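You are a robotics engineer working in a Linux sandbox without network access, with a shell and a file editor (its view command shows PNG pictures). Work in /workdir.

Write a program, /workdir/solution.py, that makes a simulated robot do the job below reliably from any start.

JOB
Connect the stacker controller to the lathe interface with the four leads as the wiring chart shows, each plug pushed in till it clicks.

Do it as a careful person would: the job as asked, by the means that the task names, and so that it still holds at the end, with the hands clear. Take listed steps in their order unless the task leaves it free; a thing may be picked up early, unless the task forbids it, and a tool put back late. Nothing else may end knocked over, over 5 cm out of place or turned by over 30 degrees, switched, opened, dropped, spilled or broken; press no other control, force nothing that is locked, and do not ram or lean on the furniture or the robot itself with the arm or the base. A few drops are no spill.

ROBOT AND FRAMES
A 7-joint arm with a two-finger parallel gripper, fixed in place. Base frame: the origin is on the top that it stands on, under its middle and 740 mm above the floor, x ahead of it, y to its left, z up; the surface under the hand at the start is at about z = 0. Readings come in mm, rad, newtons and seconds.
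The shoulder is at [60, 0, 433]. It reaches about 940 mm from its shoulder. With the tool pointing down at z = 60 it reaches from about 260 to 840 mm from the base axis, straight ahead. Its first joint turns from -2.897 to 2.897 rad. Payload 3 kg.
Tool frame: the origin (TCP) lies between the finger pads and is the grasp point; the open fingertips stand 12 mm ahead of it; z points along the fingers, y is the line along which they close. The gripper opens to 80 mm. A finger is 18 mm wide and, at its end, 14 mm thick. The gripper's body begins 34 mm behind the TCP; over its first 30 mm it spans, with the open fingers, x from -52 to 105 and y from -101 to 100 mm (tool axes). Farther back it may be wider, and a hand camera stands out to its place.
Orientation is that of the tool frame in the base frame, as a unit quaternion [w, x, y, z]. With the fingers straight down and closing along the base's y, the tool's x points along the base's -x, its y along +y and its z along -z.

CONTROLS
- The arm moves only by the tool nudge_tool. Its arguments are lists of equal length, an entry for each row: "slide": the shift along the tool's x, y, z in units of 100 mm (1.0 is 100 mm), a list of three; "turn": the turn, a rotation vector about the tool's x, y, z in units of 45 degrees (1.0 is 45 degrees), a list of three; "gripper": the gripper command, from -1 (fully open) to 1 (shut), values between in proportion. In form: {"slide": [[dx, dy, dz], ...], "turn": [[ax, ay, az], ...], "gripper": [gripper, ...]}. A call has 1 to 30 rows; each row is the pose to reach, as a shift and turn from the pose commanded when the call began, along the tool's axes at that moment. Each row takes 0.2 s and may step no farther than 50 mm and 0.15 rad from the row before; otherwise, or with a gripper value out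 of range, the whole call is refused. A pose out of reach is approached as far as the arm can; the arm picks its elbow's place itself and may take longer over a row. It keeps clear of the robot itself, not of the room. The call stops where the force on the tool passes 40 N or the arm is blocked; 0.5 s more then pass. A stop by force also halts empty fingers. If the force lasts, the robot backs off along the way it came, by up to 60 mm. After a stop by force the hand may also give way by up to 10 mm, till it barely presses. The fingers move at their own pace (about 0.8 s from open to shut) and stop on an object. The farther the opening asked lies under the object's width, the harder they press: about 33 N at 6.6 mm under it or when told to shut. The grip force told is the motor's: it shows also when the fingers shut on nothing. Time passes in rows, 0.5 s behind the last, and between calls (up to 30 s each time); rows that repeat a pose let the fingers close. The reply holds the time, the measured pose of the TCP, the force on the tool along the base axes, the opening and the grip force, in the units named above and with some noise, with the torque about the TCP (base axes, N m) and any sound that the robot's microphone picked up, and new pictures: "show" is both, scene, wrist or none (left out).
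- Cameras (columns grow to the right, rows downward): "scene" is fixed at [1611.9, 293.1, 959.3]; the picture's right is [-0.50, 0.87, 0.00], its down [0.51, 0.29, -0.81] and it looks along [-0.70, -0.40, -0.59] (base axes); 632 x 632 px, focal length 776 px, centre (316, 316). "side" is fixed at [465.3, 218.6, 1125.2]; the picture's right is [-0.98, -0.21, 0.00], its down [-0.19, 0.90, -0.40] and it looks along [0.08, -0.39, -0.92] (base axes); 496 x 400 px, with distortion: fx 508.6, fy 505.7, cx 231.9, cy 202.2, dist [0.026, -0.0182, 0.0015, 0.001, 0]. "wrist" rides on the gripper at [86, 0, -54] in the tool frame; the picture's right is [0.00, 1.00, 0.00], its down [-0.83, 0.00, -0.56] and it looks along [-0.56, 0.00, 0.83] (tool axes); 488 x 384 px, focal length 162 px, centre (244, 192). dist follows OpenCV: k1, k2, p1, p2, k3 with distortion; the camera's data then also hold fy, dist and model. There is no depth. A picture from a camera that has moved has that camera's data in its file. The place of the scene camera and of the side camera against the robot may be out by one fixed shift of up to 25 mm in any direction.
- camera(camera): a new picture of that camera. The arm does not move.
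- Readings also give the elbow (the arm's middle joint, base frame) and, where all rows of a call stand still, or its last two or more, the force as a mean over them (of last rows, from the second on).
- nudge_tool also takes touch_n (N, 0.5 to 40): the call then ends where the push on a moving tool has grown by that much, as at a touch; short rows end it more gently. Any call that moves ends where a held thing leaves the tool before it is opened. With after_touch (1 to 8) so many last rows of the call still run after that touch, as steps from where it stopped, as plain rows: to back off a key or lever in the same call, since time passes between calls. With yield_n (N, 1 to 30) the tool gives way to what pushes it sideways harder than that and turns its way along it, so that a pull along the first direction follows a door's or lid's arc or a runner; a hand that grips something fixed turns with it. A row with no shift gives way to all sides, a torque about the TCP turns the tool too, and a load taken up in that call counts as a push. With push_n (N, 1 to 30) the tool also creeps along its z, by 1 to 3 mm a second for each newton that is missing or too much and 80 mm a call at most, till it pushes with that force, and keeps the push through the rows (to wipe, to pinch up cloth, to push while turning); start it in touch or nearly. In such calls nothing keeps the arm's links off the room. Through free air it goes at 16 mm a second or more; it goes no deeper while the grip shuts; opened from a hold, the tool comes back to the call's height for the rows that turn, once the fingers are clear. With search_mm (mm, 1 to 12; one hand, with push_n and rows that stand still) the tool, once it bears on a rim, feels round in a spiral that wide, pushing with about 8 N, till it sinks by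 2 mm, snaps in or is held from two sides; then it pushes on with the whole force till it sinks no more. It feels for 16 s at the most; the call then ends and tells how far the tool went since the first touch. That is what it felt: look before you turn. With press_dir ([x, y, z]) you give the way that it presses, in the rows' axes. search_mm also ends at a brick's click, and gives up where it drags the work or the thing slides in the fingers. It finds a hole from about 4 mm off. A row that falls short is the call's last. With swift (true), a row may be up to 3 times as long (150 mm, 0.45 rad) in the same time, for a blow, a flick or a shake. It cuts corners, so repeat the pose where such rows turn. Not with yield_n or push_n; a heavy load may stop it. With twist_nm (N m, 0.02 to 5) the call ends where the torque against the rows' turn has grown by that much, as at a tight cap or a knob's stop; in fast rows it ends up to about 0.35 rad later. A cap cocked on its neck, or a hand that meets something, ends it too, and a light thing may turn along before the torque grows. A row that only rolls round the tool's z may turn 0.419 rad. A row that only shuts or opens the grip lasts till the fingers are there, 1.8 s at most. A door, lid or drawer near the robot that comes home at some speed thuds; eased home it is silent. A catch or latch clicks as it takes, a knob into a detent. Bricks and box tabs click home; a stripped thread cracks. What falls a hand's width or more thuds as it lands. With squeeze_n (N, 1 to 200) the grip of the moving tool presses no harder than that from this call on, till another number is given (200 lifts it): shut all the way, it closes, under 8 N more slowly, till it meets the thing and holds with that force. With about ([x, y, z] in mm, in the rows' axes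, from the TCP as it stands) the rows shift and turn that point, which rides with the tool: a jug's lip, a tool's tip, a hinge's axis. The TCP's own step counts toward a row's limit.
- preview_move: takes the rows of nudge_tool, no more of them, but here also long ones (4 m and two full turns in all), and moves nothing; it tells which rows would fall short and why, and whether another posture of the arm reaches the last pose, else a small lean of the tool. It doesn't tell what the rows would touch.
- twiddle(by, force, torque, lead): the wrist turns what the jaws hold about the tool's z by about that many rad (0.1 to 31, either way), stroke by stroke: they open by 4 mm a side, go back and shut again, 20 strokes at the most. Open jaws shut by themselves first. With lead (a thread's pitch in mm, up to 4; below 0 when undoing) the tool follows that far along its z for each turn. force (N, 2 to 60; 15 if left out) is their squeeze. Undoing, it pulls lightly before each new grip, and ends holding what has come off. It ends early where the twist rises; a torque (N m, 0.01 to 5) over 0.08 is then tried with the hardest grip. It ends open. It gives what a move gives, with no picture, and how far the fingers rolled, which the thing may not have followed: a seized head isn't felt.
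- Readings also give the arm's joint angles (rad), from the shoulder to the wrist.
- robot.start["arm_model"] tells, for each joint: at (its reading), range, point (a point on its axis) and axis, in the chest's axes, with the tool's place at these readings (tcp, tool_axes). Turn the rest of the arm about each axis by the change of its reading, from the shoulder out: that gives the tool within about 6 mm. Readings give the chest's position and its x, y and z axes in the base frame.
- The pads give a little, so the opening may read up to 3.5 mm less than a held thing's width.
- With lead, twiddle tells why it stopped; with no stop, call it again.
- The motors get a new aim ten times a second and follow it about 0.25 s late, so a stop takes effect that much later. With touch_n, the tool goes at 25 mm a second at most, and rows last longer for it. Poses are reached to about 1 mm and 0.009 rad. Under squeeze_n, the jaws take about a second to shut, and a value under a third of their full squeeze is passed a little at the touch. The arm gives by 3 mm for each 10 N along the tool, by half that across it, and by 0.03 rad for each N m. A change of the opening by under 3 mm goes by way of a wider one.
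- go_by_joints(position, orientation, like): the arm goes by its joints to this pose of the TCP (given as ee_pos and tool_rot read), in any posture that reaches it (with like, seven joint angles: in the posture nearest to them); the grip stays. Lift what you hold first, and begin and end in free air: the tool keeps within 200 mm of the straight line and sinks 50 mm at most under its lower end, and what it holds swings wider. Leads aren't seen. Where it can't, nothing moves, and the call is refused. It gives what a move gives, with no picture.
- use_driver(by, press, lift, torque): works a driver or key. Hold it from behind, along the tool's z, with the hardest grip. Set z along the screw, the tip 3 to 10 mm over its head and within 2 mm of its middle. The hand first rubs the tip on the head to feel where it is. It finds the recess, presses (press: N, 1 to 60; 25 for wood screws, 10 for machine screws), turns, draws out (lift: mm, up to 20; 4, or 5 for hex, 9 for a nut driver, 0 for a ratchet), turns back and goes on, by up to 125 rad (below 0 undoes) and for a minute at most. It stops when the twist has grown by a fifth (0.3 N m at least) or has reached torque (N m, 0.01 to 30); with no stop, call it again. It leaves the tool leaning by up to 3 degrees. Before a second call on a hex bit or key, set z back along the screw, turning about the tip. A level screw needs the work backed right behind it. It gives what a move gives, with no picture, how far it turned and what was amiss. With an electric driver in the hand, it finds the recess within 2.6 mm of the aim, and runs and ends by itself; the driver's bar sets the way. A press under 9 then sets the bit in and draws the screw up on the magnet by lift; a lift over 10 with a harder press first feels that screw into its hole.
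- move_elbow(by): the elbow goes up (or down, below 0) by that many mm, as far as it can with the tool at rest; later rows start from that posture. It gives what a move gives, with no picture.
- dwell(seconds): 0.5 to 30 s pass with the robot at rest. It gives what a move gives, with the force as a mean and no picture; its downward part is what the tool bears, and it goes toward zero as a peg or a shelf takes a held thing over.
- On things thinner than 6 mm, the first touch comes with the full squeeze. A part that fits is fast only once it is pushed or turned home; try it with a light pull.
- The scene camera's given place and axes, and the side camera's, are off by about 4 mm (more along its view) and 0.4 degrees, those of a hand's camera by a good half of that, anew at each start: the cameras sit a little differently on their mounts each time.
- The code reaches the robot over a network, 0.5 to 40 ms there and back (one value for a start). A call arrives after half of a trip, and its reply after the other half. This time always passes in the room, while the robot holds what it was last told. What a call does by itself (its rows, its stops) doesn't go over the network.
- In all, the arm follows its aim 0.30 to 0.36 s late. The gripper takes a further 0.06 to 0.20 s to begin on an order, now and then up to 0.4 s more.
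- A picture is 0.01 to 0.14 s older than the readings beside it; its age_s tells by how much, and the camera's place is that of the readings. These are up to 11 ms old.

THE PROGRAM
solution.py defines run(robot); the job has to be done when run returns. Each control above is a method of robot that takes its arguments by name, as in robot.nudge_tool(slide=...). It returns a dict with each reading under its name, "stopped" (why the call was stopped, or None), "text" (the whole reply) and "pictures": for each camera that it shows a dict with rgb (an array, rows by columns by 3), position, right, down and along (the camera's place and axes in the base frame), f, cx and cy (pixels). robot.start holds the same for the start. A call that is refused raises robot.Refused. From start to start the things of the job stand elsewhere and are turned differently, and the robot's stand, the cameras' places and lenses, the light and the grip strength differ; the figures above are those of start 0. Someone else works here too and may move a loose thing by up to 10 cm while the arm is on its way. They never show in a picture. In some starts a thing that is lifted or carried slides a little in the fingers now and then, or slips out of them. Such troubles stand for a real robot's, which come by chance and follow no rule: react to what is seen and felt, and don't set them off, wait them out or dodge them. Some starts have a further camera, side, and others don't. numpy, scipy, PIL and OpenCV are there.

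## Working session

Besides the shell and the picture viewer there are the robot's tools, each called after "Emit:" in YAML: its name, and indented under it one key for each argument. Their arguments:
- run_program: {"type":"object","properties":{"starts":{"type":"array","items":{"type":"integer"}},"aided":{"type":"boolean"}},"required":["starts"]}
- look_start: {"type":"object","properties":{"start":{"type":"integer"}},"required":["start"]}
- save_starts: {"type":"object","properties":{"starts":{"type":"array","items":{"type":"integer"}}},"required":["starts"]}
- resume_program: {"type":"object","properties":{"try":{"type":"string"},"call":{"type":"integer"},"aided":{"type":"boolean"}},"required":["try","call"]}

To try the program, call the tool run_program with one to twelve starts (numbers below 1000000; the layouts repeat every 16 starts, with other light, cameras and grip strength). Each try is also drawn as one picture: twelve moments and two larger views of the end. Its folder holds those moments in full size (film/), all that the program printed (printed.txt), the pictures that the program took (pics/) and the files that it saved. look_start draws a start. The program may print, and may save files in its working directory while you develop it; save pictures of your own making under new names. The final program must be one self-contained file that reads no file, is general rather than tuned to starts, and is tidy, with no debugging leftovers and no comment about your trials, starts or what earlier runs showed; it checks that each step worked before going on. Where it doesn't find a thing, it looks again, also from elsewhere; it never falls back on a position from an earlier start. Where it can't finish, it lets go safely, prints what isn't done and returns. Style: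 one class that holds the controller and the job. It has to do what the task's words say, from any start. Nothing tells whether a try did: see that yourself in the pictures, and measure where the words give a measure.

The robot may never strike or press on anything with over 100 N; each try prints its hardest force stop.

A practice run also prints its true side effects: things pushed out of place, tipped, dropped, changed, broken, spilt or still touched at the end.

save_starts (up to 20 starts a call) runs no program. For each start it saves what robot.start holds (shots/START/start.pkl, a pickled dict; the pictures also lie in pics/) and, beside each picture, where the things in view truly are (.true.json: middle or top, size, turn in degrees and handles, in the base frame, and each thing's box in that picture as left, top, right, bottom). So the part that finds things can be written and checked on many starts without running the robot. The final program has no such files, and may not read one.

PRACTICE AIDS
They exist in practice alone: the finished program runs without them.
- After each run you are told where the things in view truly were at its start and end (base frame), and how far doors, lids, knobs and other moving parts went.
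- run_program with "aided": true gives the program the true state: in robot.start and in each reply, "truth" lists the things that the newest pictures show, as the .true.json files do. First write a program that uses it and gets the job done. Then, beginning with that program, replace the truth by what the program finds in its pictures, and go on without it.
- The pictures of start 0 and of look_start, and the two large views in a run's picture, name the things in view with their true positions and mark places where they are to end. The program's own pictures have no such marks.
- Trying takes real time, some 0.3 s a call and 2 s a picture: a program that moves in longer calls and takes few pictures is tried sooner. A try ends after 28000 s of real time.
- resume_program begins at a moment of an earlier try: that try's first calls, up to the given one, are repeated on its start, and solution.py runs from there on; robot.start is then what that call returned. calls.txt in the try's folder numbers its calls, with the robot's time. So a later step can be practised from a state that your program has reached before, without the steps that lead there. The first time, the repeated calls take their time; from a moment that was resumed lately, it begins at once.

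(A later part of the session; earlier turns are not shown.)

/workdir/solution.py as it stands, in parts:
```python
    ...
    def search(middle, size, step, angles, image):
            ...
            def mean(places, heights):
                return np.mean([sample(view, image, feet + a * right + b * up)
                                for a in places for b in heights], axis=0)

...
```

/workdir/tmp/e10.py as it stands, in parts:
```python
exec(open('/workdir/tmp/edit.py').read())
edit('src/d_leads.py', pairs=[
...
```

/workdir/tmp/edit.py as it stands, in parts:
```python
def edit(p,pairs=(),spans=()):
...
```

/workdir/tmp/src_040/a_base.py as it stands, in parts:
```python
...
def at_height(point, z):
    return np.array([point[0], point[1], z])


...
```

```bash
cd /workdir; cp -r src tmp/src_045; cat src/a_base.py src/b_box.py src/c_chart.py
```

```text
"""Wires the stacker controller to the lathe interface as the wiring chart shows.

Lengths are in mm, forces in N and angles in rad unless a name says otherwise.
"""
from contextlib import suppress
from itertools import chain, combinations, islice, permutations, product
from types import SimpleNamespace as Record

import cv2
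import numpy as np
from scipy import ndimage
from scipy.optimize import least_squares
from scipy.spatial import cKDTree
from scipy.spatial.transform import Rotation

UP = np.array([0.0, 0.0, 1.0])
SHOULDER = np.array([60.0, 0.0, 433.0])

# Hue and full strength of each lead's colour in the log-chroma plane.
COLOURS = {'red': (np.radians(34), 0.95), 'yellow': (np.radians(81), 1.15),
           'green': (np.radians(162), 0.5), 'blue': (np.radians(-114), 0.76)}


# ---------------------------------------------------------------- geometry

def unit(v):
    return v / np.linalg.norm(v)


def level(angle):
    """The horizontal unit vector with this bearing."""
    return np.stack([np.cos(angle), np.sin(angle), np.zeros_like(angle)], axis=-1)


def bearing(v):
    return np.arctan2(v[..., 1], v[..., 0])


def wrap(angle):
    return (angle + np.pi) % (2 * np.pi) - np.pi


def at_height(point, z):
    return np.array([point[0], point[1], z])


# ---------------------------------------------------------------- pictures

def make_view(picture):
    return Record(rgb=picture['rgb'], place=np.array(picture['position'], float),
                  axes=np.column_stack([picture['right'], picture['down'], picture['along']]),
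                  f=float(picture['f']), centre=np.array([picture['cx'], picture['cy']]) - 0.5)


def project(view, points):
    """Pixel indices (column, row) of points; those behind the camera land outside."""
    local = (np.asarray(points) - view.place) @ view.axes
    depth = local[..., 2:]
    return np.where(depth > 1, view.centre + view.f * local[..., :2] / np.maximum(depth, 1), -999)


def sample(view, image, points, outside=0.0):
    """The image's values where a 2-D array of points appears in the view."""
    uv = np.clip(project(view, points), -999, 9999).astype(np.float32)
    return cv2.remap(image, uv[..., 0], uv[..., 1], cv2.INTER_LINEAR,
                     borderMode=cv2.BORDER_CONSTANT, borderValue=(outside,) * 4)


def plane_grid(middle, across, down, width, height, step):
    """Points on a rectangle, as rows by columns by 3."""
    a = np.arange(-width / 2, width / 2 + step / 2, step)
    b = np.arange(-height / 2, height / 2 + step / 2, step)
    return middle + a[None, :, None] * across + b[:, None, None] * down


def chroma(rgb):
    """Log-chroma strength and hue, with each pixel's surroundings taken as neutral."""
    log = np.log(rgb.astype(np.float32) + 12)
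    ab = np.dstack([0.866 * (log[..., 0] - log[..., 1]),
                    (log[..., 0] + log[..., 1]) / 2 - log[..., 2]])
    for channel in np.moveaxis(ab, 2, 0):
        usual = cv2.medianBlur(np.clip(channel * 100 + 128.5, 0, 255).astype(np.uint8), 75)
        channel -= (usual.astype(np.float32) - 128) / 100
    return np.hypot(ab[..., 0], ab[..., 1]), np.arctan2(ab[..., 1], ab[..., 0])


def colour_images(rgb):
    """For each lead, how fully each pixel has its colour (0 to about 1)."""
    strength, hue = chroma(rgb)
    images = {}
    for name, (own_hue, full) in COLOURS.items():
        off = np.abs(wrap(hue - own_hue)) / np.radians(17 if name in ('red', 'yellow') else 30)
        images[name] = (strength / full * np.clip(2.5 - 2 * off, 0, 1)).astype(np.float32)
    return images


def find_work_area(view):
    """Middle, lengthwise direction and points of the leads in a far view, or None."""
    grid = plane_grid(4 * UP, level(0), level(np.pi / 2), 2000, 2000, 2.5)
    within = np.linalg.norm(grid, axis=2) < 980
    found = []
    for image in colour_images(view.rgb).values():
        top = sample(view, image, grid)
        thin = cv2.morphologyEx(top, cv2.MORPH_TOPHAT, np.ones((7, 7), np.uint8))
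        broad = cv2.dilate(cv2.erode(top, np.ones((11, 11))), np.ones((21, 21))) > 0.12
        for threshold in (0.25, 0.18, 0.12):
            mask = (thin > threshold) & within & ~broad
            count, labels = cv2.connectedComponents(cv2.dilate(mask.astype(np.uint8), np.ones((9, 9))))
            parts = [grid[mask & (labels == i)] for i in range(1, count)]
            parts = [p for p in parts if len(p) > 150 and 420 < np.linalg.norm(np.ptp(p, axis=0)) < 700]
            if parts:
                found.append(max(parts, key=len))
                break
    middles = np.array([p.mean(axis=0) for p in found])
    found = [p for p, m in zip(found, middles) if (np.linalg.norm(middles - m, axis=1) < 280).sum() > 1]
    if not found:
        return None
    points = np.vstack(found)
    middle = at_height(points.mean(axis=0), 0)
    along = np.linalg.svd(np.vstack([p - p.mean(axis=0) for p in found]), full_matrices=False)[2][0]
    return Record(middle=middle, along=level(bearing(along * np.sign(along @ middle))), points=points)


# ---------------------------------------------------------------- boxes and sockets

SOCKET_Z, SOCKET_PITCH = 50.0, 50.0
SOCKET_STEPS = np.arange(4) - 1.5
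BOX_WIDTH, BOX_DEPTH, BOX_HEIGHT = 226.0, 100.0, 100.0


def log_grey(view):
    return np.log(view.rgb.astype(np.float32).mean(axis=2) + 10)


def box_across(box):
    """The direction in which someone facing the box reads."""
    return level(box.facing + np.pi / 2)


def sockets_of(box):
    return box.middle + SOCKET_STEPS[:, None] * box.pitch * box_across(box)


def socket_scores(view, points, across):
    """How much each point looks like a dark hole in a ring on an upright face."""
    grey = log_grey(view)

    def circle(radius):
        angles = np.arange(8) * np.pi / 4
        return np.sort([sample(view, grey, points + radius * (np.cos(a) * across + np.sin(a) * UP), np.nan)
                        for a in angles], axis=0)

    hole = circle(2.5).mean(axis=0)
    return np.clip(np.nan_to_num(np.minimum(circle(7.5)[1], circle(13.5)[3]) - hole), 0, 0.5)


def find_socket_rows(views, middle, facing):
    """Two rows of four sockets side by side on faces turned roughly this way, the nearer first, or none."""
    step, across = 1.5, level(facing + np.pi / 2)
    grid = plane_grid(at_height(middle, SOCKET_Z), across, level(facing), 960, 600, step)
    angles = np.radians(np.arange(-24, 25, 2))
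    best = np.zeros((len(angles),) + grid.shape[:2], np.float32)
    for view in views:
        scores = cv2.dilate(socket_scores(view, grid, across), np.ones((3, 3)))
        for i, angle in enumerate(angles):
            shifts = np.outer(SOCKET_STEPS, [np.sin(angle), -np.cos(angle)]) * SOCKET_PITCH / step
            four = np.sort([ndimage.shift(scores, s.round(), order=0) for s in shifts], axis=0)
            best[i] = np.maximum(best[i], np.sqrt(four[0] * four.mean(axis=0)))
    rows = []
    while best.max() > 0.16 and len(rows) < 12:
        i, r, c = np.unravel_index(best.argmax(), best.shape)
        rows.append(Record(middle=grid[r, c].copy(), facing=facing + angles[i], pitch=SOCKET_PITCH,
                           score=best[i, r, c]))
        best[:, np.linalg.norm(grid - grid[r, c], axis=2) < 25] = 0

    def merit(pair):
        between = pair[1].middle - pair[0].middle
        askew = max(abs(unit(between) @ level(row.facing)) for row in pair)
        if askew > 0.17 or not BOX_WIDTH < np.linalg.norm(between) < 2 * BOX_WIDTH:
            return 0
        return pair[0].score + pair[1].score - askew + sum(row.middle - middle for row in pair) @ level(facing) / 1000

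    pair = max((pair for pair in combinations(rows, 2) if merit(pair)), key=merit, default=())
    return sorted(pair, key=lambda row: np.linalg.norm(row.middle))


def locate_socket(view, guess, across, reach):
    """The pixel of the socket's middle within reach of the guess, or None."""
    step, half = 0.4, 12.0
    grid = plane_grid(guess, across, -UP, 2 * (half + reach), 2 * (half + reach), step)
    patch = sample(view, log_grey(view), grid, np.nan)
    if np.isnan(patch).any():
        return None
    radius = np.linalg.norm(plane_grid(0 * UP, across, UP, 2 * half, 2 * half, step), axis=2)
    hole, ring = np.clip(5.4 - radius, 0, 1), np.clip(radius - 5.4, 0, 1) * np.clip(9 - radius, 0, 1)
    kernel = (ring / ring.sum() - hole / hole.sum()).astype(np.float32)
    contrast = ndimage.gaussian_filter(cv2.matchTemplate(patch, kernel, cv2.TM_CCORR), 1)
    r, c = np.unravel_index(contrast.argmax(), contrast.shape)
    if contrast[r, c] < 0.2 or not (0 < r < len(contrast) - 1 and 0 < c < len(contrast) - 1):
        return None

    def peak(a, b, d):
        return (a - d) / (2 * (a - 2 * b + d))

    right = (c + peak(*contrast[r, c - 1:c + 2])) * step - reach
    down = (r + peak(*contrast[r - 1:r + 2, c])) * step - reach
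    return project(view, guess + right * across - down * UP)


def remounted(view, mount):
    """The view with the camera shifted and turned, in its own axes, by the mount's error."""
    return Record(**{**vars(view), 'place': view.place + view.axes @ mount[:3],
                     'axes': view.axes @ Rotation.from_rotvec(mount[3:]).as_matrix()})


def fit_boxes(views, boxes):
    """Fits the boxes' places and the hand camera's mount to the sockets seen in these views."""
    def unpack(x):
        return x[:6], [Record(middle=b[:3], facing=b[3], pitch=b[4]) for b in x[6:].reshape(-1, 5)]

    def misses(x):
        mount, fitted = unpack(x)
        cameras = [remounted(view, mount) for view in views]
        holes = [sockets_of(box) for box in fitted]
        off = [(project(cameras[v], holes[b][k]) - pixel) / 0.3 for v, b, k, pixel in seen]
        priors = [mount[:3] / 5, mount[3:] / 0.008, [(box.middle[2] - SOCKET_Z) / 0.5 for box in fitted],
                  [(box.pitch - SOCKET_PITCH) / 0.2 for box in fitted]]
        return np.concatenate(off + priors)

    x = np.concatenate([np.zeros(6)] + [[*box.middle, box.facing, box.pitch] for box in boxes])
    for reach in (14.0, 6.0, 3.2):
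        mount, fitted = unpack(x)
        seen = []
        for v, view in enumerate(views):
            camera = remounted(view, mount)
            for b, box in enumerate(fitted):
                for k, hole in enumerate(sockets_of(box)):
                    sight = camera.place - hole
                    if np.linalg.norm(sight) < 260 and unit(sight) @ level(box.facing) > 0.4:
                        pixel = locate_socket(camera, hole, box_across(box), reach)
                        if pixel is not None:
                            seen.append((v, b, k, pixel))
        if any(sum(s[1] == b for s in seen) < 6 for b in range(len(boxes))):
            return None
        x = least_squares(misses, x, loss='soft_l1', x_scale='jac').x
    mount, fitted = unpack(x)
    spread = np.median(np.linalg.norm(misses(x)[:2 * len(seen)].reshape(-1, 2), axis=1)) * 0.3
    return Record(mount=mount, boxes=fitted, spread=spread, count=len(seen))


# ---------------------------------------------------------------- the wiring chart

CHART_WIDTH, CHART_LENGTH, CHART_LEAN = 420.0, 297.0, np.radians(26)
CHART_ROWS = (184.0, 136.0, 88.0, 40.0)
CHART_BARS = (-102.0, -78.0, -54.0, 46.0, 64.0, 82.0)
CHART_GAPS = (-122.0, -24.0, 14.0, 104.0)
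CHART_WORD = 143.0
LABEL_RISE = 27.0


def chart_axes(facing):
    """The directions to the right and up along the leaning card."""
    return level(facing + np.pi / 2), UP * np.cos(CHART_LEAN) - level(facing) * np.sin(CHART_LEAN)


def find_chart(view, near, facing):
    """The foot and bearing of a card with four coloured bars, or None."""
    colour = np.minimum(np.max(list(colour_images(view.rgb).values()), axis=0) / 0.7, 1)

    def search(middle, size, step, angles, image):
        feet = plane_grid(middle, level(0), level(np.pi / 2), size, size, step)
        best = Record(score=-1)
        for angle in angles:
            right, up = chart_axes(angle)

            def mean(places, heights):
                return np.mean([sample(view, image, feet + a * right + b * up)
                                for a in places for b in heights], axis=0)

            rows = [mean(CHART_BARS, [b]) - mean(CHART_GAPS, [b]) - mean((-78, 64), (b - 16, b + 16))
                    for b in CHART_ROWS]
            scores = (np.min(rows, axis=0) + np.mean(rows, axis=0)) / 2
            if scores.max() > best.score:
                best = Record(score=scores.max(), facing=angle, foot=feet.reshape(-1, 3)[scores.argmax()])
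        return best

    rough = search(at_height(near, 0), 1300, 8, facing + np.radians(np.arange(-40, 41, 5)),
                   cv2.GaussianBlur(colour, (0, 0), 1))
    chart = search(rough.foot, 50, 1.5, rough.facing + np.radians(np.arange(-5, 5.1, 0.5)), colour)
    return chart if chart.score > 0.4 else None


def word_picture(patch):
    """Light writing on a dark ground, cut to its outline and brought to one size."""
    if np.isnan(patch).any():
        return None
    ink = cv2.morphologyEx(cv2.GaussianBlur(patch, (0, 0), 1), cv2.MORPH_TOPHAT, np.ones((25, 25)))

    def extent(profile, share):
        inked = np.flatnonzero(profile > profile.min() + share * np.ptp(profile))
        return slice(inked[0], inked[-1] + 1)

    rows = extent(ink.mean(axis=1), 0.4)
    word = cv2.resize(ink[rows, extent(ink[rows].mean(axis=0), 0.25)], (72, 20), interpolation=cv2.INTER_AREA)
    word = cv2.GaussianBlur(word, (0, 0), 1.3) - cv2.GaussianBlur(word, (0, 0), 6)
    return unit(word - word.mean())


def word_likeness(first, second):
    if first is None or second is None:
        return 0.0
    return float(cv2.matchTemplate(np.pad(first, ((1, 1), (3, 3))), second, cv2.TM_CCORR).max())


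def socket_words(view, box):
    """The word above each socket of the box."""
    grey = np.exp(log_grey(view))
    return [word_picture(sample(view, grey, plane_grid(hole + LABEL_RISE * UP, box_across(box), -UP,
                                                       49, 20, 0.25), np.nan))
            for hole in sockets_of(box)]


def chart_rows(view, chart):
    """For each row of the chart, how strongly its bar has each colour, and its word."""
    right, up = chart_axes(chart.facing)
    images, grey = colour_images(view.rgb), np.exp(log_grey(view))
    colours, words = [], []
    for b in CHART_ROWS:
        bar = np.array([[chart.foot + a * right + b * up for a in CHART_BARS]])
        colours.append([sample(view, image, bar).mean() for image in images.values()])
        plate = plane_grid(chart.foot + CHART_WORD * right + b * up, right, -up, 90, 28, 0.45)
        words.append(word_picture(sample(view, grey, plate, np.nan)))
    return np.array(colours), words


def best_pairing(scores):
    """The column for each row that gives the highest sum, and its lead over the next best."""
    ranked = sorted(permutations(range(4)), key=lambda order: -scores[range(4), order].sum())
    return ranked[0], scores[range(4), ranked[0]].sum() - scores[range(4), ranked[1]].sum()
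```

```bash
cd /workdir; cat src/d_leads.py src/e_sarm.py
```

```text
# ---------------------------------------------------------------- plugs and leads

# Places along a plug, counted from where its cable enters.
TAPER_END, COLOUR_END, COLLAR_END, PLUG_LENGTH = 10.0, 32.0, 41.0, 53.0
NOSE_LENGTH = PLUG_LENGTH - COLLAR_END
PLUG_RADIUS, TAIL_RADIUS, CABLE_RADIUS = 7.0, 3.3, 2.25
CABLE_LENGTH, LINK = 520.0, 20.0
MAP_STEP = 2.0
FRONT_POINTS = 11


def plug_radius(along):
    return np.interp(along, [0, TAPER_END], [TAIL_RADIUS, PLUG_RADIUS])


def plug_template(angle):
    """Weights that give about 1 on a plug's coloured part lying at this angle in a map."""
    grid = plane_grid(0 * UP, level(0), level(np.pi / 2), 64, 64, MAP_STEP)
    along, aside = grid @ level(angle) + 18, np.abs(grid @ level(angle + np.pi / 2))
    edge = aside - plug_radius(along)
    parts = [(1.0, (along > 3) & (along < 31) & (edge < -0.5)),
             (-0.6, (along > -8) & (along < 31) & (edge > 3) & (aside < 15)),
             (-0.6, (along > 36) & (along < 48) & (aside < 8)),
             (0.25, (along > -12) & (along < 0) & (aside < 3))]
    return sum(weight * part / part.sum() for weight, part in parts).astype(np.float32)


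PLUG_ANGLES = np.radians(np.arange(0, 360, 7.5))
PLUG_TEMPLATES = [plug_template(angle) for angle in PLUG_ANGLES]


def find_plugs(top, grid):
    """Plugs in one colour's map of the table, as rear end, direction and score."""
    top = np.minimum(top / 0.75, 1)
    thick = cv2.GaussianBlur(top, (0, 0), 4.5 / MAP_STEP)
    padded = np.pad(top, 24)
    turn = bearing(grid[0, 1] - grid[0, 0])
    plugs = []
    for _ in range(8):
        r, c = np.unravel_index(thick.argmax(), thick.shape)
        if thick[r, c] < 0.45:
            break
        scores = np.array([cv2.matchTemplate(padded[r:r + 49, c:c + 49], template, cv2.TM_CCORR)
                           for template in PLUG_TEMPLATES])
        i, dr, dc = np.unravel_index(scores.argmax(), scores.shape)
        middle = grid[np.clip(r + dr - 8, 0, len(grid) - 1), np.clip(c + dc - 8, 0, grid.shape[1] - 1)]
        axis = level(PLUG_ANGLES[i] + turn)
        if scores.max() > 0.62:
            plugs.append(Record(rear=middle - 20 * axis, axis=axis, score=scores.max()))
        cv2.circle(thick, (int(c), int(r)), int(18 / MAP_STEP), 0, -1)
    return plugs


def plug_middle(plug):
    return plug.rear + 18 * plug.axis


def distinct(plugs):
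    """The plugs without second sightings of the same one, the clearest first."""
    kept = []
    for plug in sorted(plugs, key=lambda p: -p.score):
        if all(np.linalg.norm(plug_middle(plug) - plug_middle(other)) > 24 for other in kept):
            kept.append(plug)
    return kept


def outline_points(plug, eye):
    """Points on the outline of a plug's coloured part as seen from the eye, and their outward steps."""
    sight = eye - plug_middle(plug)
    toward = unit(sight - (sight @ plug.axis) * plug.axis)
    aside = np.cross(plug.axis, toward)
    along = np.r_[2.5:8.6:1.5, 12:29.1:1.5]
    sides = [(plug.rear + s * plug.axis + sign * plug_radius(s) * aside, sign * aside)
             for s in along for sign in (1, -1)]
    front = [(plug.rear + COLOUR_END * plug.axis + PLUG_RADIUS * (np.cos(a) * toward + np.sin(a) * aside),
              plug.axis) for a in np.radians(np.linspace(-50, 50, FRONT_POINTS))]
    return np.array(sides + front).transpose(1, 0, 2)


def tint_image(view, colour):
    """The colour's share of each pixel, in proportion to how much of the pixel it covers."""
    rgb = view.rgb.astype(np.float32)
    hue = COLOURS[colour][0]
    return (0.866 * (rgb[..., 0] - rgb[..., 1]) * np.cos(hue)
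            + ((rgb[..., 0] + rgb[..., 1]) / 2 - rgb[..., 2]) * np.sin(hue)).astype(np.float32)


def fit_plug(view, colour, guess, slack):
    """Fits a plug to its colour's outline, in the plane of the guess. Slack holds how far it may be
    from the guess: along and aside in mm, and in yaw. Returns None where the outline isn't there."""
    frame = np.array([guess.axis, unit(np.cross(UP, guess.axis))])
    tint = tint_image(view, colour)

    def moved(x):
        axis = unit(np.array([1, x[2]]) @ frame)
        return Record(rear=plug_middle(guess) + x[:2] @ frame - 18 * axis, axis=axis)

    def edges(plug, reach):
        points, steps = outline_points(plug, view.place)
        offsets = np.arange(-reach, reach + 0.01, 0.1)
        profile = sample(view, tint, points[:, None] + offsets[:, None] * steps[:, None])
        fall = -ndimage.gaussian_filter1d(profile, 5, axis=1, order=1, mode='nearest')
        index = fall.argmax(axis=1)
        good = (fall.max(axis=1) > max(0.25 * np.median(fall.max(axis=1)), 0.2)) & (abs(offsets[index]) < reach - 0.5)
        normals = project(view, points + steps) - project(view, points)
        return (project(view, points + offsets[index, None] * steps),
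                normals / np.linalg.norm(normals, axis=1, keepdims=True) * good[:, None])

    def misses(x):
        return ((project(view, outline_points(moved(x), view.place)[0]) - pixels) * normals).sum(axis=1) / 0.5

    x = np.zeros(3)
    for reach in (7.0, 4.0, 2.5):
        pixels, normals = edges(moved(x), reach)
        x = least_squares(lambda x: np.r_[np.arcsinh(misses(x)), x / slack], x, x_scale=slack).x
    off = np.where(normals.any(axis=1), np.abs(misses(x)), np.inf)
    return moved(x) if np.median(off[-FRONT_POINTS:]) < 2.5 and np.quantile(off[:-FRONT_POINTS], 0.35) < 5 else None


def seated_plug(port, gap):
    """A plug that stands this far out from where it is home in the socket."""
    return Record(rear=port.hole + (COLLAR_END + gap) * level(port.facing), axis=-level(port.facing))


def gap_at(view, port):
    """How far the plug in a socket stands out from where it is home, or None where none shows."""
    for guess in (0, 7):
        plug = fit_plug(view, port.colour, seated_plug(port, guess), (8, 2, 0.05))
        if plug:
            return (plug.rear - port.hole) @ level(port.facing) - COLLAR_END
    return None


def trace_cable(top, grid, starts, headings, length):
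    """The smooth line of this length that follows a colour's map best, from one of these starts."""
    image = np.minimum(cv2.GaussianBlur(top, (0, 0), 1) / 0.4, 1)
    frame = np.array([grid[1, 0] - grid[0, 0], grid[0, 1] - grid[0, 0]]).T / MAP_STEP ** 2
    lines, scores, turns = starts[:, None], np.zeros(len(starts)), np.radians(np.arange(-40, 41, 4))
    for _ in range(int(length / LINK)):
        headings = (headings[:, None] + turns).ravel()
        lines = np.repeat(lines, len(turns), axis=0)
        probes = lines[:, -1] + np.linspace(LINK / 4, LINK, 4)[:, None, None] * level(headings)
        seen = ndimage.map_coordinates(image, np.moveaxis((probes - grid[0, 0]) @ frame, -1, 0), order=1)
        scores = (scores[:, None] - 0.7 * turns ** 2).ravel() + seen.mean(axis=0)
        order = np.argsort(-scores)
        cells = np.c_[probes[-1, order, :2] / 3, headings[order] / 0.2].round()
        kept = order[np.sort(np.unique(cells, axis=0, return_index=True)[1])[:250]]
        lines, scores, headings = np.hstack([lines, probes[-1][:, None]])[kept], scores[kept], headings[kept]
    return lines[0]


# ---------------------------------------------------------------- the arm's postures

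WRIST_RADIUS = 63.0


def arm_of(start):
    """The arm's joint axes and tool, in the base frame, at the readings of the start."""
    model, chest, origin = start['arm_model'], np.array(start['chest axes']), np.array(start['chest position'])
    axes = np.array(model['axis']) @ chest
    return Record(at=np.array(model['at']), limits=np.transpose(model['range']),
                  points=np.array(model['point']) @ chest + origin, axes=axes / np.linalg.norm(axes, axis=1)[:, None],
                  tcp=model['tcp'] @ chest + origin, tool=(model['tool_axes'] @ chest).T)


def forward(arm, joints):
    """The tool's place and axes, the Jacobian (in m and rad) and two points in the wrist at these joint angles."""
    turn, shift, points, axes = np.eye(3), np.zeros(3), [], []
    turns = Rotation.from_rotvec(arm.axes * (joints - arm.at)[:, None]).as_matrix()
    for point, axis, own in zip(arm.points, arm.axes, turns):
        points.append(turn @ point + shift)
        axes.append(turn @ axis)
        turn = turn @ own
        shift = points[-1] - turn @ point
    place = turn @ arm.tcp + shift
    return Record(place=place, axes=turn @ arm.tool, wrist=[points[5], points[5] + 65 * axes[5]],
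                  jacobian=np.vstack([np.cross(axes, place - points).T / 1000, np.transpose(axes)]))


def step_toward(arm, joints, pose, count, weights=1.0):
    """Least-motion steps of the joints toward the pose. Gives the joints, the wrist and whether they get there."""
    axes = tool_axes(pose)
    for _ in range(count):
        now = forward(arm, joints)
        miss = np.r_[(pose[:3] - now.place) / 1000, Rotation.from_matrix(axes @ now.axes.T).as_rotvec()]
        jacobian = now.jacobian * weights
        step = jacobian.T @ np.linalg.solve(jacobian @ jacobian.T + 1e-5 * np.eye(6), miss)
        joints = joints + step / max(1, np.abs(step).max() / 0.4)
        if np.abs(step).max() < 0.02:
            return joints, now.wrist, True
    return joints, now.wrist, False


def ease_along(arm, joints, rows, things):
    """How far the arm stays from its joints' ends, sudden swings, a flat elbow and the things along the rows."""
    ease, wrists = 1.0, []
    for row in rows:
        before, (joints, wrist, arrived) = joints, step_toward(arm, joints, row, 5)
        wrists.append(wrist)
        ease = min(ease, *(joints - arm.limits[0]), *(arm.limits[1] - joints), joints[3] - 0.5, 3 - joints[3],
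                   0.45 - np.abs(joints - before).max(), 1.1 - abs(joints[2]), 1 if arrived else -1)
        if ease < 0:
            return ease
    return min(ease, (distance_to(np.array(wrists), things).min() - WRIST_RADIUS) / 150)


def best_posture(arm, rows, things):
    """The joint angles at the first row from which all the rows are easiest to follow, or None."""
    azimuth, best = bearing(rows[0, :3] - SHOULDER), (0, None)
    for swivel in (0.3, 0.0, 0.6, -0.3, -0.6):
        for roll in (0.0, -1.5, 1.5):
            seed = [azimuth - 0.6 * swivel, 0.5, swivel, 2.2, roll, 0.7, np.pi + azimuth - rows[0, 3] - 0.8 * roll]
            joints, _, arrived = step_toward(arm, np.array(seed), rows[0], 25, np.arange(7) != 2)
            ease = ease_along(arm, joints, rows, things) if arrived else 0
            if ease > 0.17:
                return joints
            best = max(best, (ease, joints), key=lambda option: option[0])
    return best[1] if best[0] > 0.02 else None
```

```bash
cd /workdir; cat src/[a-y]_*.py > solution.py; python3 -m py_compile solution.py && echo ok; awk 'length>120' solution.py | wc -l; wc solution.py; grep -n "open(\|pickle\|truth\|LOG\|debug" solution.py; python3 -m pyflakes solution.py 2>&1 | head; python3 - <<'E'
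import ast,re
src=open('/workdir/solution.py').read(); t=ast.parse(src)
names=set()
for n in ast.walk(t):
    if isinstance(n,(ast.FunctionDef,ast.ClassDef)): names.add(n.name)
for n in t.body:
    if isinstance(n,ast.Assign):
        for x in ast.walk(n.targets[0]):
            if isinstance(x,ast.Name): names.add(x.id)
    if isinstance(n,(ast.Import,ast.ImportFrom)): names|={a.asname or a.name for a in n.names}
print([n for n in names if len(re.findall(r'\b'+n+r'\b',src))<2])
for f in ('count','points','score','spread','crowded','begun','pressed','sight'): print(f,len(re.findall(r'\.'+f+r'\b',src)),end='; ')
E
grep -n "\.count\b\|area\.points" solution.py; md5sum solution.py
```

```text
ok
0
 1647 10025 83387 solution.py
python3.13: No module named pyflakes
['__init__']
count 2; points 1; score 7; spread 1; crowded 2; begun 4; pressed 3; sight 1; 981:        return begun.count(True) + min(begun.count(False), 2)
d945cadba9f3da2015ea1fcc924673ed  solution.py
```

```bash
cd /workdir; python3 - <<'E'
exec(open('/workdir/tmp/edit.py').read())
edit('src/b_box.py', pairs=[(", spread=spread, count=len(seen))",", spread=spread)")])
edit('src/a_base.py', pairs=[('''"""Middle, lengthwise direction and points of the leads in a far view, or None."""''','''"""Middle and lengthwise direction of the leads in a far view, or None."""'''),
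("""    points = np.vstack(found)
    middle = at_height(points.mean(axis=0), 0)
""","""    middle = at_height(np.vstack(found).mean(axis=0), 0)
"""),(", points=points)",")")])
E
cat src/[a-y]_*.py > solution.py; python3 -m py_compile solution.py && echo ok; python3 - <<'E'
import re
src=open('/workdir/solution.py').read()
# fields of records that are never read
import ast
f=set()
for n in ast.walk(ast.parse(src)):
    if isinstance(n,ast.Call) and getattr(n.func,'id','')=='Record': f|={k.arg for k in n.keywords if k.arg}
print([x for x in f if not re.search(r'\.'+x+r'\b',src)])
E
grep -n "\.points" solution.py; cp solution.py tmp/final_046.py; md5sum solution.py
```

```text
ok
[]
631:    for point, axis, own in zip(arm.points, arm.axes, turns):
6fb94bd9f19914106f31c44b1a6e82aa  solution.py
```

Emit:
run_program:
  starts: [122,123,124,125,126,127,128,129,130,131,132,133]

```text
start 122: the program ran to its end; ended at 541 s after 206 calls; force stops 0; side effects: none; picture: runs/046_start122/film.png
truly, at the start (base frame, mm): yellow lead middle [362.0, -455.0, 3.0]; yellow plug middle [554.0, -665.0, 7.0], turned -137.0 degrees; yellow plug middle [170.0, -244.0, 7.0], turned -136.0 degrees; blue lead middle [473.0, -378.0, 5.0]; blue plug middle [644.0, -597.0, 7.0], turned 58.0 degrees; blue plug middle [313.0, -149.0, 7.0], turned -130.0 degrees; red lead middle [255.0, -435.0, 3.0]; red plug middle [450.0, -642.0, 7.0], turned -136.0 degrees; red plug middle [61.0, -227.0, 7.0], turned -136.0 degrees; green lead middle [425.0, -331.0, 3.0]; green plug middle [655.0, -499.0, 7.0], turned -122.0 degrees; green plug middle [197.0, -161.0, 7.0], turned -125.0 degrees
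truly, at the end (base frame, mm): yellow lead middle [347.0, -427.0, 22.0]; yellow plug middle [372.0, -633.0, 50.0], turned 109.0 degrees; yellow plug middle [145.0, -406.0, 50.0], turned 9.0 degrees; blue lead middle [286.0, -384.0, 29.0]; blue plug middle [336.0, -597.0, 50.0], turned -45.0 degrees; blue plug middle [75.0, -336.0, 50.0], turned -45.0 degrees; red lead middle [350.0, -407.0, 21.0]; red plug middle [301.0, -562.0, 50.0], turned 144.0 degrees; red plug middle [181.0, -442.0, 50.0], turned 114.0 degrees; green lead middle [285.0, -348.0, 24.0]; green plug middle [266.0, -526.0, 50.0], turned 38.0 degrees; green plug middle [110.0, -371.0, 49.0], turned 57.0 degrees
All four leads are connected as the chart shows.

start 123: the program ran to its end; ended at 647 s after 222 calls; force stops 0; side effects: none; picture: runs/046_start123/film.png
truly, at the start (base frame, mm): yellow lead middle [566.0, -119.0, 3.0]; yellow plug middle [846.0, -73.0, 7.0], turned -82.0 degrees; yellow plug middle [283.0, -156.0, 7.0], turned -80.0 degrees; blue lead middle [606.0, -35.0, 5.0]; blue plug middle [885.0, -28.0, 7.0], turned 101.0 degrees; blue plug middle [347.0, 56.0, 7.0], turned -127.0 degrees; red lead middle [506.0, -96.0, 4.0]; red plug middle [788.0, -122.0, 7.0], turned -94.0 degrees; red plug middle [224.0, -71.0, 7.0], turned -96.0 degrees; green lead middle [573.0, 30.0, 3.0]; green plug middle [854.0, 81.0, 7.0], turned -76.0 degrees; green plug middle [295.0, -31.0, 7.0], turned -78.0 degrees
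truly, at the end (base frame, mm): yellow lead middle [595.0, -58.0, 20.0]; yellow plug middle [760.0, -185.0, 50.0], turned -79.0 degrees; yellow plug middle [440.0, -185.0, 50.0], turned 37.0 degrees; blue lead middle [530.0, -70.0, 26.0]; blue plug middle [710.0, -185.0, 50.0], turned 0.0 degrees; blue plug middle [340.0, -185.0, 50.0], turned 136.0 degrees; red lead middle [553.0, -45.0, 29.0]; red plug middle [660.0, -185.0, 49.0], turned 178.0 degrees; red plug middle [490.0, -185.0, 50.0], turned 26.0 degrees; green lead middle [507.0, -44.0, 25.0]; green plug middle [610.0, -185.0, 50.0], turned -55.0 degrees; green plug middle [390.0, -185.0, 50.0], turned 120.0 degrees
Trying again: the yellow plug is not where it was seen.
All four leads are connected as the chart shows.

start 124: the program ran to its end; ended at 699 s after 244 calls; force stops 0; side effects: none; picture: runs/046_start124/film.png
truly, at the start (base frame, mm): yellow lead middle [509.0, -228.0, 4.0]; yellow plug middle [792.0, -219.0, 7.0], turned -85.0 degrees; yellow plug middle [226.0, -228.0, 7.0], turned -91.0 degrees; blue lead middle [399.0, -163.0, 6.0]; blue plug middle [680.0, -116.0, 7.0], turned -85.0 degrees; blue plug middle [117.0, -195.0, 7.0], turned 89.0 degrees; red lead middle [583.0, -224.0, 3.0]; red plug middle [856.0, -157.0, 7.0], turned -78.0 degrees; red plug middle [309.0, -279.0, 7.0], turned -87.0 degrees; green lead middle [419.0, -179.0, 3.0]; green plug middle [700.0, -167.0, 7.0], turned -78.0 degrees; green plug middle [139.0, -158.0, 7.0], turned -90.0 degrees
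truly, at the end (base frame, mm): yellow lead middle [497.0, -207.0, 21.0]; yellow plug middle [660.0, -335.0, 50.0], turned -144.0 degrees; yellow plug middle [340.0, -335.0, 50.0], turned 96.0 degrees; blue lead middle [419.0, -215.0, 28.0]; blue plug middle [610.0, -335.0, 50.0], turned 180.0 degrees; blue plug middle [240.0, -335.0, 50.0], turned 180.0 degrees; red lead middle [436.0, -210.0, 23.0]; red plug middle [560.0, -335.0, 50.0], turned -118.0 degrees; red plug middle [390.0, -335.0, 49.0], turned 180.0 degrees; green lead middle [367.0, -211.0, 26.0]; green plug middle [510.0, -335.0, 50.0], turned -111.0 degrees; green plug middle [290.0, -334.0, 50.0], turned -83.0 degrees
Trying again: none of the free plugs can be got hold of.
All four leads are connected as the chart shows.

start 125: the program ran to its end; ended at 766 s after 281 calls; force stops 0; side effects: none; picture: runs/046_start125/film.png
truly, at the start (base frame, mm): yellow lead middle [367.0, -250.0, 3.0]; yellow plug middle [648.0, -206.0, 7.0], turned -80.0 degrees; yellow plug middle [85.0, -293.0, 7.0], turned -80.0 degrees; blue lead middle [552.0, -188.0, 3.0]; blue plug middle [832.0, -149.0, 7.0], turned -84.0 degrees; blue plug middle [274.0, -236.0, 7.0], turned -84.0 degrees; red lead middle [534.0, -283.0, 3.0]; red plug middle [815.0, -244.0, 7.0], turned -81.0 degrees; red plug middle [252.0, -322.0, 7.0], turned -81.0 degrees; green lead middle [520.0, -184.0, 4.0]; green plug middle [804.0, -200.0, 7.0], turned -91.0 degrees; green plug middle [238.0, -173.0, 7.0], turned -89.0 degrees
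truly, at the end (base frame, mm): yellow lead middle [525.0, -228.0, 22.0]; yellow plug middle [660.0, -335.0, 50.0], turned 25.0 degrees; yellow plug middle [340.0, -335.0, 50.0], turned 128.0 degrees; blue lead middle [428.0, -216.0, 33.0]; blue plug middle [610.0, -335.0, 50.0], turned -7.0 degrees; blue plug middle [240.0, -334.0, 49.0], turned 96.0 degrees; red lead middle [466.0, -189.0, 23.0]; red plug middle [560.0, -335.0, 50.0], turned -85.0 degrees; red plug middle [390.0, -334.0, 49.0], turned 178.0 degrees; green lead middle [430.0, -203.0, 22.0]; green plug middle [510.0, -334.0, 51.0], turned 110.0 degrees; green plug middle [290.0, -334.0, 49.0], turned 180.0 degrees
Trying again: the lead slipped out of the fingers.
Trying again: the fingers landed on something.
Trying again: the lead slipped out of the fingers.
All four leads are connected as the chart shows.

start 126: the program ran to its end; ended at 734 s after 249 calls; force stops 0; side effects: none; picture: runs/046_start126/film.png
truly, at the start (base frame, mm): yellow lead middle [543.0, 201.0, 4.0]; yellow plug middle [696.0, 441.0, 7.0], turned -35.0 degrees; yellow plug middle [397.0, -42.0, 7.0], turned -35.0 degrees; blue lead middle [400.0, 271.0, 3.0]; blue plug middle [599.0, 475.0, 7.0], turned -43.0 degrees; blue plug middle [201.0, 68.0, 7.0], turned -43.0 degrees; red lead middle [523.0, 197.0, 3.0]; red plug middle [728.0, 390.0, 7.0], turned -44.0 degrees; red plug middle [343.0, -21.0, 7.0], turned -34.0 degrees; green lead middle [419.0, 127.0, 3.0]; green plug middle [606.0, 342.0, 7.0], turned -39.0 degrees; green plug middle [234.0, -88.0, 7.0], turned -40.0 degrees
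truly, at the end (base frame, mm): yellow lead middle [496.0, 205.0, 23.0]; yellow plug middle [703.0, 230.0, 50.0], turned 26.0 degrees; yellow plug middle [477.0, 4.0, 49.0], turned -137.0 degrees; blue lead middle [455.0, 147.0, 26.0]; blue plug middle [668.0, 195.0, 50.0], turned 21.0 degrees; blue plug middle [406.0, -67.0, 50.0], turned 85.0 degrees; red lead middle [491.0, 218.0, 21.0]; red plug middle [632.0, 160.0, 50.0], turned 49.0 degrees; red plug middle [512.0, 40.0, 49.0], turned 125.0 degrees; green lead middle [422.0, 146.0, 25.0]; green plug middle [596.0, 124.0, 50.0], turned 38.0 degrees; green plug middle [442.0, -31.0, 50.0], turned 57.0 degrees
All four leads are connected as the chart shows.

start 127: the program ran to its end; ended at 787 s after 278 calls; force stops 0; side effects: none; picture: runs/046_start127/film.png
truly, at the start (base frame, mm): yellow lead middle [471.0, 103.0, 3.0]; yellow plug middle [682.0, 293.0, 7.0], turned -48.0 degrees; yellow plug middle [257.0, -86.0, 7.0], turned -47.0 degrees; blue lead middle [505.0, 281.0, 6.0]; blue plug middle [729.0, 452.0, 7.0], turned 121.0 degrees; blue plug middle [261.0, 145.0, 7.0], turned -78.0 degrees; red lead middle [575.0, 216.0, 3.0]; red plug middle [788.0, 405.0, 7.0], turned -48.0 degrees; red plug middle [362.0, 27.0, 7.0], turned -45.0 degrees; green lead middle [397.0, 238.0, 3.0]; green plug middle [599.0, 437.0, 7.0], turned -49.0 degrees; green plug middle [186.0, 50.0, 7.0], turned -58.0 degrees
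truly, at the end (base frame, mm): yellow lead middle [462.0, 242.0, 22.0]; yellow plug middle [668.0, 266.0, 50.0], turned -135.0 degrees; yellow plug middle [441.0, 40.0, 49.0], turned 128.0 degrees; blue lead middle [420.0, 179.0, 28.0]; blue plug middle [632.0, 230.0, 50.0], turned 45.0 degrees; blue plug middle [371.0, -31.0, 50.0], turned 45.0 degrees; red lead middle [432.0, 234.0, 19.0]; red plug middle [597.0, 195.0, 50.0], turned -29.0 degrees; red plug middle [477.0, 75.0, 49.0], turned -137.0 degrees; green lead middle [388.0, 184.0, 25.0]; green plug middle [561.0, 160.0, 49.0], turned -43.0 degrees; green plug middle [406.0, 4.0, 50.0], turned 68.0 degrees
Trying again: the fingers landed on something.
All four leads are connected as the chart shows.

start 128: the program ran to its end; ended at 565 s after 189 calls; force stops 0; side effects: none; picture: runs/046_start128/film.png
truly, at the start (base frame, mm): yellow lead middle [552.0, -181.0, 3.0]; yellow plug middle [830.0, -125.0, 7.0], turned -86.0 degrees; yellow plug middle [271.0, -225.0, 7.0], turned -80.0 degrees; blue lead middle [540.0, -150.0, 5.0]; blue plug middle [818.0, -208.0, 7.0], turned -95.0 degrees; blue plug middle [260.0, -97.0, 7.0], turned -96.0 degrees; red lead middle [399.0, -288.0, 3.0]; red plug middle [682.0, -309.0, 7.0], turned -93.0 degrees; red plug middle [115.0, -266.0, 7.0], turned -93.0 degrees; green lead middle [432.0, -138.0, 3.0]; green plug middle [712.0, -127.0, 7.0], turned -95.0 degrees; green plug middle [151.0, -136.0, 7.0], turned -101.0 degrees
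truly, at the end (base frame, mm): yellow lead middle [482.0, -211.0, 22.0]; yellow plug middle [660.0, -335.0, 50.0], turned -33.0 degrees; yellow plug middle [340.0, -335.0, 50.0], turned 153.0 degrees; blue lead middle [437.0, -221.0, 25.0]; blue plug middle [610.0, -335.0, 50.0], turned -166.0 degrees; blue plug middle [240.0, -335.0, 50.0], turned 180.0 degrees; red lead middle [473.0, -189.0, 25.0]; red plug middle [560.0, -334.0, 51.0], turned 180.0 degrees; red plug middle [390.0, -335.0, 50.0], turned 61.0 degrees; green lead middle [405.0, -194.0, 27.0]; green plug middle [510.0, -334.0, 49.0], turned -63.0 degrees; green plug middle [290.0, -335.0, 50.0], turned -19.0 degrees
All four leads are connected as the chart shows.

start 129: the program ran to its end; ended at 863 s after 311 calls; force stops 0; side effects: none; picture: runs/046_start129/film.png
truly, at the start (base frame, mm): yellow lead middle [337.0, 304.0, 3.0]; yellow plug middle [364.0, 586.0, 7.0], turned -4.0 degrees; yellow plug middle [311.0, 23.0, 7.0], turned 0.0 degrees; blue lead middle [197.0, 308.0, 4.0]; blue plug middle [164.0, 556.0, 7.0], turned 153.0 degrees; blue plug middle [266.0, 53.0, 7.0], turned -10.0 degrees; red lead middle [300.0, 409.0, 4.0]; red plug middle [268.0, 690.0, 7.0], turned 8.0 degrees; red plug middle [339.0, 128.0, 7.0], turned -2.0 degrees; green lead middle [202.0, 327.0, 3.0]; green plug middle [202.0, 611.0, 7.0], turned 0.0 degrees; green plug middle [192.0, 44.0, 7.0], turned -1.0 degrees
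truly, at the end (base frame, mm): yellow lead middle [256.0, 449.0, 22.0]; yellow plug middle [384.0, 610.0, 50.0], turned -91.0 degrees; yellow plug middle [385.0, 290.0, 50.0], turned -169.0 degrees; blue lead middle [269.0, 369.0, 28.0]; blue plug middle [384.0, 560.0, 49.0], turned 88.0 degrees; blue plug middle [384.0, 190.0, 50.0], turned 90.0 degrees; red lead middle [242.0, 417.0, 35.0]; red plug middle [385.0, 510.0, 50.0], turned 90.0 degrees; red plug middle [384.0, 340.0, 50.0], turned 88.0 degrees; green lead middle [246.0, 369.0, 26.0]; green plug middle [384.0, 460.0, 51.0], turned 172.0 degrees; green plug middle [385.0, 240.0, 50.0], turned -107.0 degrees
Trying again: the fingers landed on something.
Trying again: there is no room for the fingers at the green lead.
Trying again: the fingers landed on something.
Trying again: the lead slipped out of the fingers.
All four leads are connected as the chart shows.

start 130: the program ran to its end; ended at 780 s after 293 calls; force stops 0; side effects: none; picture: runs/046_start130/film.png
truly, at the start (base frame, mm): yellow lead middle [401.0, -244.0, 3.0]; yellow plug middle [686.0, -233.0, 7.0], turned -86.0 degrees; yellow plug middle [117.0, -255.0, 7.0], turned -86.0 degrees; blue lead middle [361.0, -168.0, 3.0]; blue plug middle [644.0, -153.0, 7.0], turned -78.0 degrees; blue plug middle [78.0, -165.0, 7.0], turned -89.0 degrees; red lead middle [342.0, -344.0, 3.0]; red plug middle [626.0, -356.0, 7.0], turned -92.0 degrees; red plug middle [57.0, -331.0, 7.0], turned -91.0 degrees; green lead middle [385.0, -205.0, 7.0]; green plug middle [650.0, -114.0, 7.0], turned 116.0 degrees; green plug middle [108.0, -212.0, 7.0], turned -104.0 degrees
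truly, at the end (base frame, mm): yellow lead middle [397.0, -257.0, 21.0]; yellow plug middle [560.0, -385.0, 50.0], turned -167.0 degrees; yellow plug middle [240.0, -385.0, 50.0], turned 10.0 degrees; blue lead middle [327.0, -268.0, 26.0]; blue plug middle [510.0, -385.0, 50.0], turned -171.0 degrees; blue plug middle [140.0, -385.0, 50.0], turned 178.0 degrees; red lead middle [369.0, -239.0, 25.0]; red plug middle [460.0, -385.0, 50.0], turned 180.0 degrees; red plug middle [290.0, -385.0, 50.0], turned 175.0 degrees; green lead middle [310.0, -244.0, 27.0]; green plug middle [410.0, -385.0, 50.0], turned -157.0 degrees; green plug middle [190.0, -385.0, 50.0], turned 180.0 degrees
All four leads are connected as the chart shows.

start 131: the program ran to its end; ended at 612 s after 229 calls; force stops 0; side effects: none; picture: runs/046_start131/film.png
truly, at the start (base frame, mm): yellow lead middle [455.0, -315.0, 3.0]; yellow plug middle [739.0, -304.0, 7.0], turned -87.0 degrees; yellow plug middle [171.0, -326.0, 7.0], turned -86.0 degrees; blue lead middle [515.0, -64.0, 3.0]; blue plug middle [799.0, -54.0, 7.0], turned -87.0 degrees; blue plug middle [230.0, -74.0, 7.0], turned -87.0 degrees; red lead middle [322.0, -304.0, 3.0]; red plug middle [606.0, -292.0, 7.0], turned -87.0 degrees; red plug middle [37.0, -316.0, 7.0], turned -86.0 degrees; green lead middle [449.0, -153.0, 3.0]; green plug middle [732.0, -122.0, 7.0], turned -82.0 degrees; green plug middle [166.0, -185.0, 7.0], turned -83.0 degrees
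truly, at the end (base frame, mm): yellow lead middle [448.0, -207.0, 21.0]; yellow plug middle [610.0, -335.0, 50.0], turned -104.0 degrees; yellow plug middle [290.0, -335.0, 50.0], turned 128.0 degrees; blue lead middle [376.0, -218.0, 30.0]; blue plug middle [560.0, -335.0, 50.0], turned -151.0 degrees; blue plug middle [190.0, -335.0, 50.0], turned 6.0 degrees; red lead middle [422.0, -189.0, 22.0]; red plug middle [510.0, -335.0, 50.0], turned 177.0 degrees; red plug middle [340.0, -335.0, 50.0], turned 174.0 degrees; green lead middle [386.0, -203.0, 26.0]; green plug middle [460.0, -335.0, 50.0], turned -21.0 degrees; green plug middle [240.0, -335.0, 50.0], turned 180.0 degrees
All four leads are connected as the chart shows.

start 132: the program ran to its end; ended at 583 s after 209 calls; force stops 0; side effects: none; picture: runs/046_start132/film.png
truly, at the start (base frame, mm): yellow lead middle [434.0, -309.0, 4.0]; yellow plug middle [712.0, -327.0, 7.0], turned -83.0 degrees; yellow plug middle [155.0, -275.0, 7.0], turned -88.0 degrees; blue lead middle [405.0, -129.0, 3.0]; blue plug middle [689.0, -108.0, 7.0], turned -85.0 degrees; blue plug middle [121.0, -150.0, 7.0], turned -85.0 degrees; red lead middle [408.0, -286.0, 3.0]; red plug middle [683.0, -247.0, 7.0], turned -92.0 degrees; red plug middle [135.0, -332.0, 7.0], turned -94.0 degrees; green lead middle [283.0, -181.0, 3.0]; green plug middle [562.0, -127.0, 7.0], turned -66.0 degrees; green plug middle [4.0, -236.0, 7.0], turned -78.0 degrees
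truly, at the end (base frame, mm): yellow lead middle [398.0, -257.0, 22.0]; yellow plug middle [560.0, -385.0, 50.0], turned -131.0 degrees; yellow plug middle [240.0, -385.0, 50.0], turned 72.0 degrees; blue lead middle [303.0, -302.0, 40.0]; blue plug middle [510.0, -385.0, 50.0], turned -122.0 degrees; blue plug middle [140.0, -385.0, 50.0], turned 179.0 degrees; red lead middle [371.0, -240.0, 21.0]; red plug middle [460.0, -385.0, 50.0], turned -151.0 degrees; red plug middle [290.0, -385.0, 50.0], turned 180.0 degrees; green lead middle [353.0, -265.0, 35.0]; green plug middle [410.0, -385.0, 50.0], turned 0.0 degrees; green plug middle [190.0, -385.0, 50.0], turned -180.0 degrees
All four leads are connected as the chart shows.

start 133: the program ran to its end; ended at 560 s after 199 calls; force stops 0; side effects: none; picture: runs/046_start133/film.png
truly, at the start (base frame, mm): yellow lead middle [350.0, -206.0, 3.0]; yellow plug middle [634.0, -190.0, 7.0], turned -86.0 degrees; yellow plug middle [66.0, -221.0, 7.0], turned -85.0 degrees; blue lead middle [572.0, -9.0, 3.0]; blue plug middle [855.0, 20.0, 7.0], turned -83.0 degrees; blue plug middle [289.0, -39.0, 7.0], turned -83.0 degrees; red lead middle [552.0, -238.0, 3.0]; red plug middle [836.0, -234.0, 7.0], turned -88.0 degrees; red plug middle [267.0, -242.0, 7.0], turned -88.0 degrees; green lead middle [554.0, -109.0, 3.0]; green plug middle [837.0, -82.0, 7.0], turned -83.0 degrees; green plug middle [270.0, -137.0, 7.0], turned -83.0 degrees
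truly, at the end (base frame, mm): yellow lead middle [493.0, -157.0, 22.0]; yellow plug middle [660.0, -285.0, 50.0], turned -4.0 degrees; yellow plug middle [340.0, -285.0, 50.0], turned 138.0 degrees; blue lead middle [426.0, -167.0, 33.0]; blue plug middle [610.0, -285.0, 50.0], turned -74.0 degrees; blue plug middle [240.0, -285.0, 50.0], turned 166.0 degrees; red lead middle [459.0, -152.0, 23.0]; red plug middle [560.0, -285.0, 50.0], turned -31.0 degrees; red plug middle [390.0, -285.0, 50.0], turned 48.0 degrees; green lead middle [395.0, -147.0, 23.0]; green plug middle [510.0, -285.0, 50.0], turned -155.0 degrees; green plug middle [290.0, -285.0, 50.0], turned 136.0 degrees
All four leads are connected as the chart shows.
```

View /workdir/runs/046_start129/film.png

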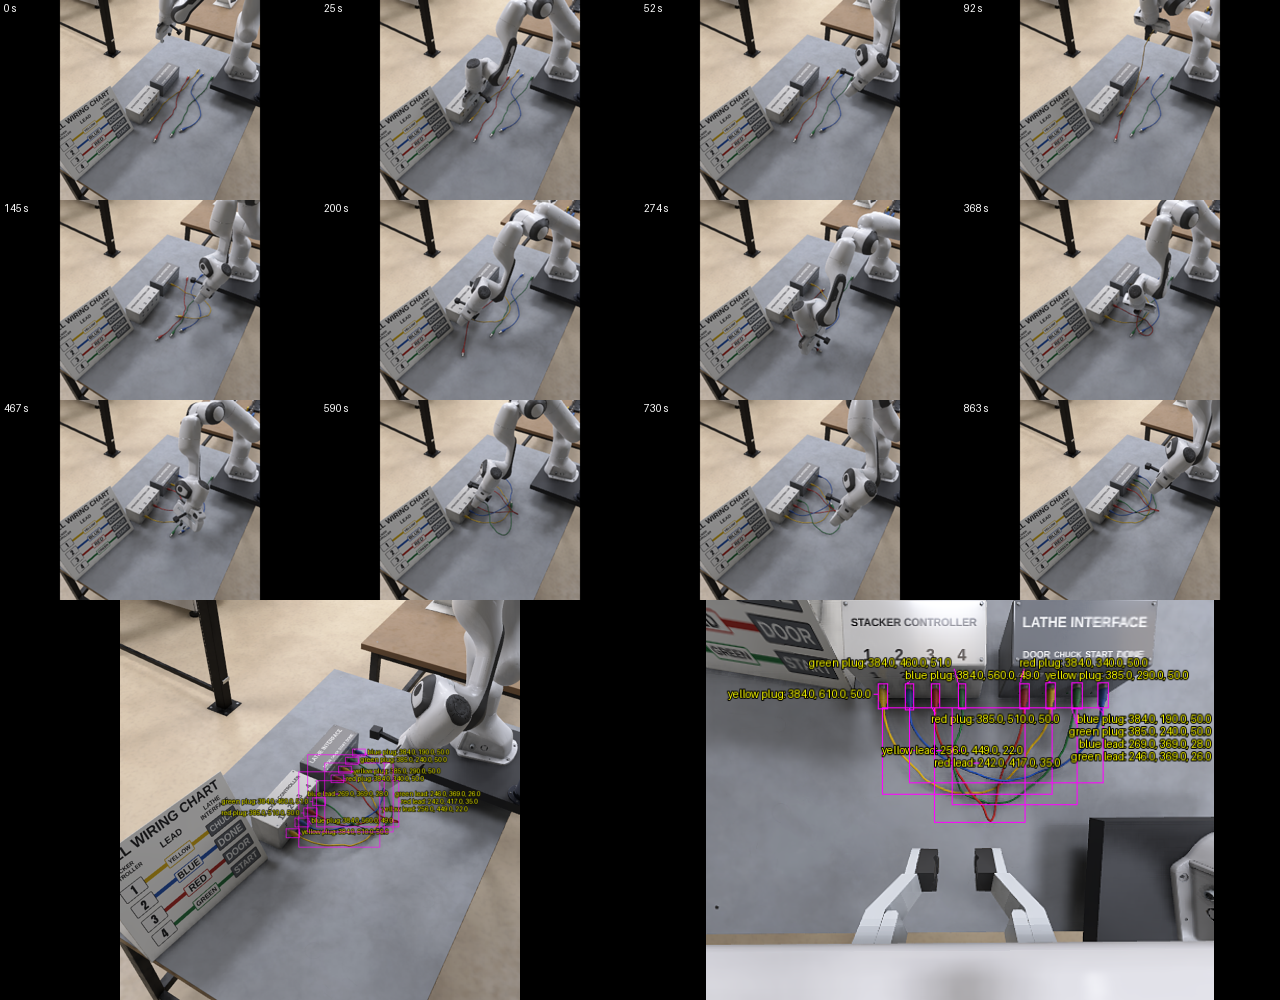

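```bash
cd /workdir; ls runs/046_start129 runs/046_start129/film; ls runs/046_start129/pics | head -20; sed -n 1,6p runs/046_start129/calls.txt | cut -c1-250; grep -ci "snap\|click" runs/046_start129/calls.txt; cat runs/046_start129/printed.txt
```

```text
runs/046_start129:
calls.txt
film
film.png
pics
printed.txt
solution.py

runs/046_start129/film:
00_0s.png
01_25s.png
02_52s.png
03_92s.png
04_145s.png
05_200s.png
06_274s.png
07_368s.png
08_467s.png
09_590s.png
10_730s.png
11_863s.png
000_scene.json
000_scene.png
000_side.json
000_side.png
000_wrist.json
000_wrist.png
004_wrist.json
004_wrist.png
007_wrist.json
007_wrist.png
011_wrist.json
011_wrist.png
014_wrist.json
014_wrist.png
018_wrist.json
018_wrist.png
023_wrist.json
023_wrist.png
026_wrist.json
026_wrist.png
1 6.2 s nudge_tool
2 10.3 s nudge_tool
3 10.3 s camera
4 12.8 s nudge_tool
5 12.9 s camera
6 18.6 s nudge_tool
0
Trying again: the fingers landed on something.
Trying again: there is no room for the fingers at the green lead.
Trying again: the fingers landed on something.
Trying again: the lead slipped out of the fingers.
All four leads are connected as the chart shows.
```

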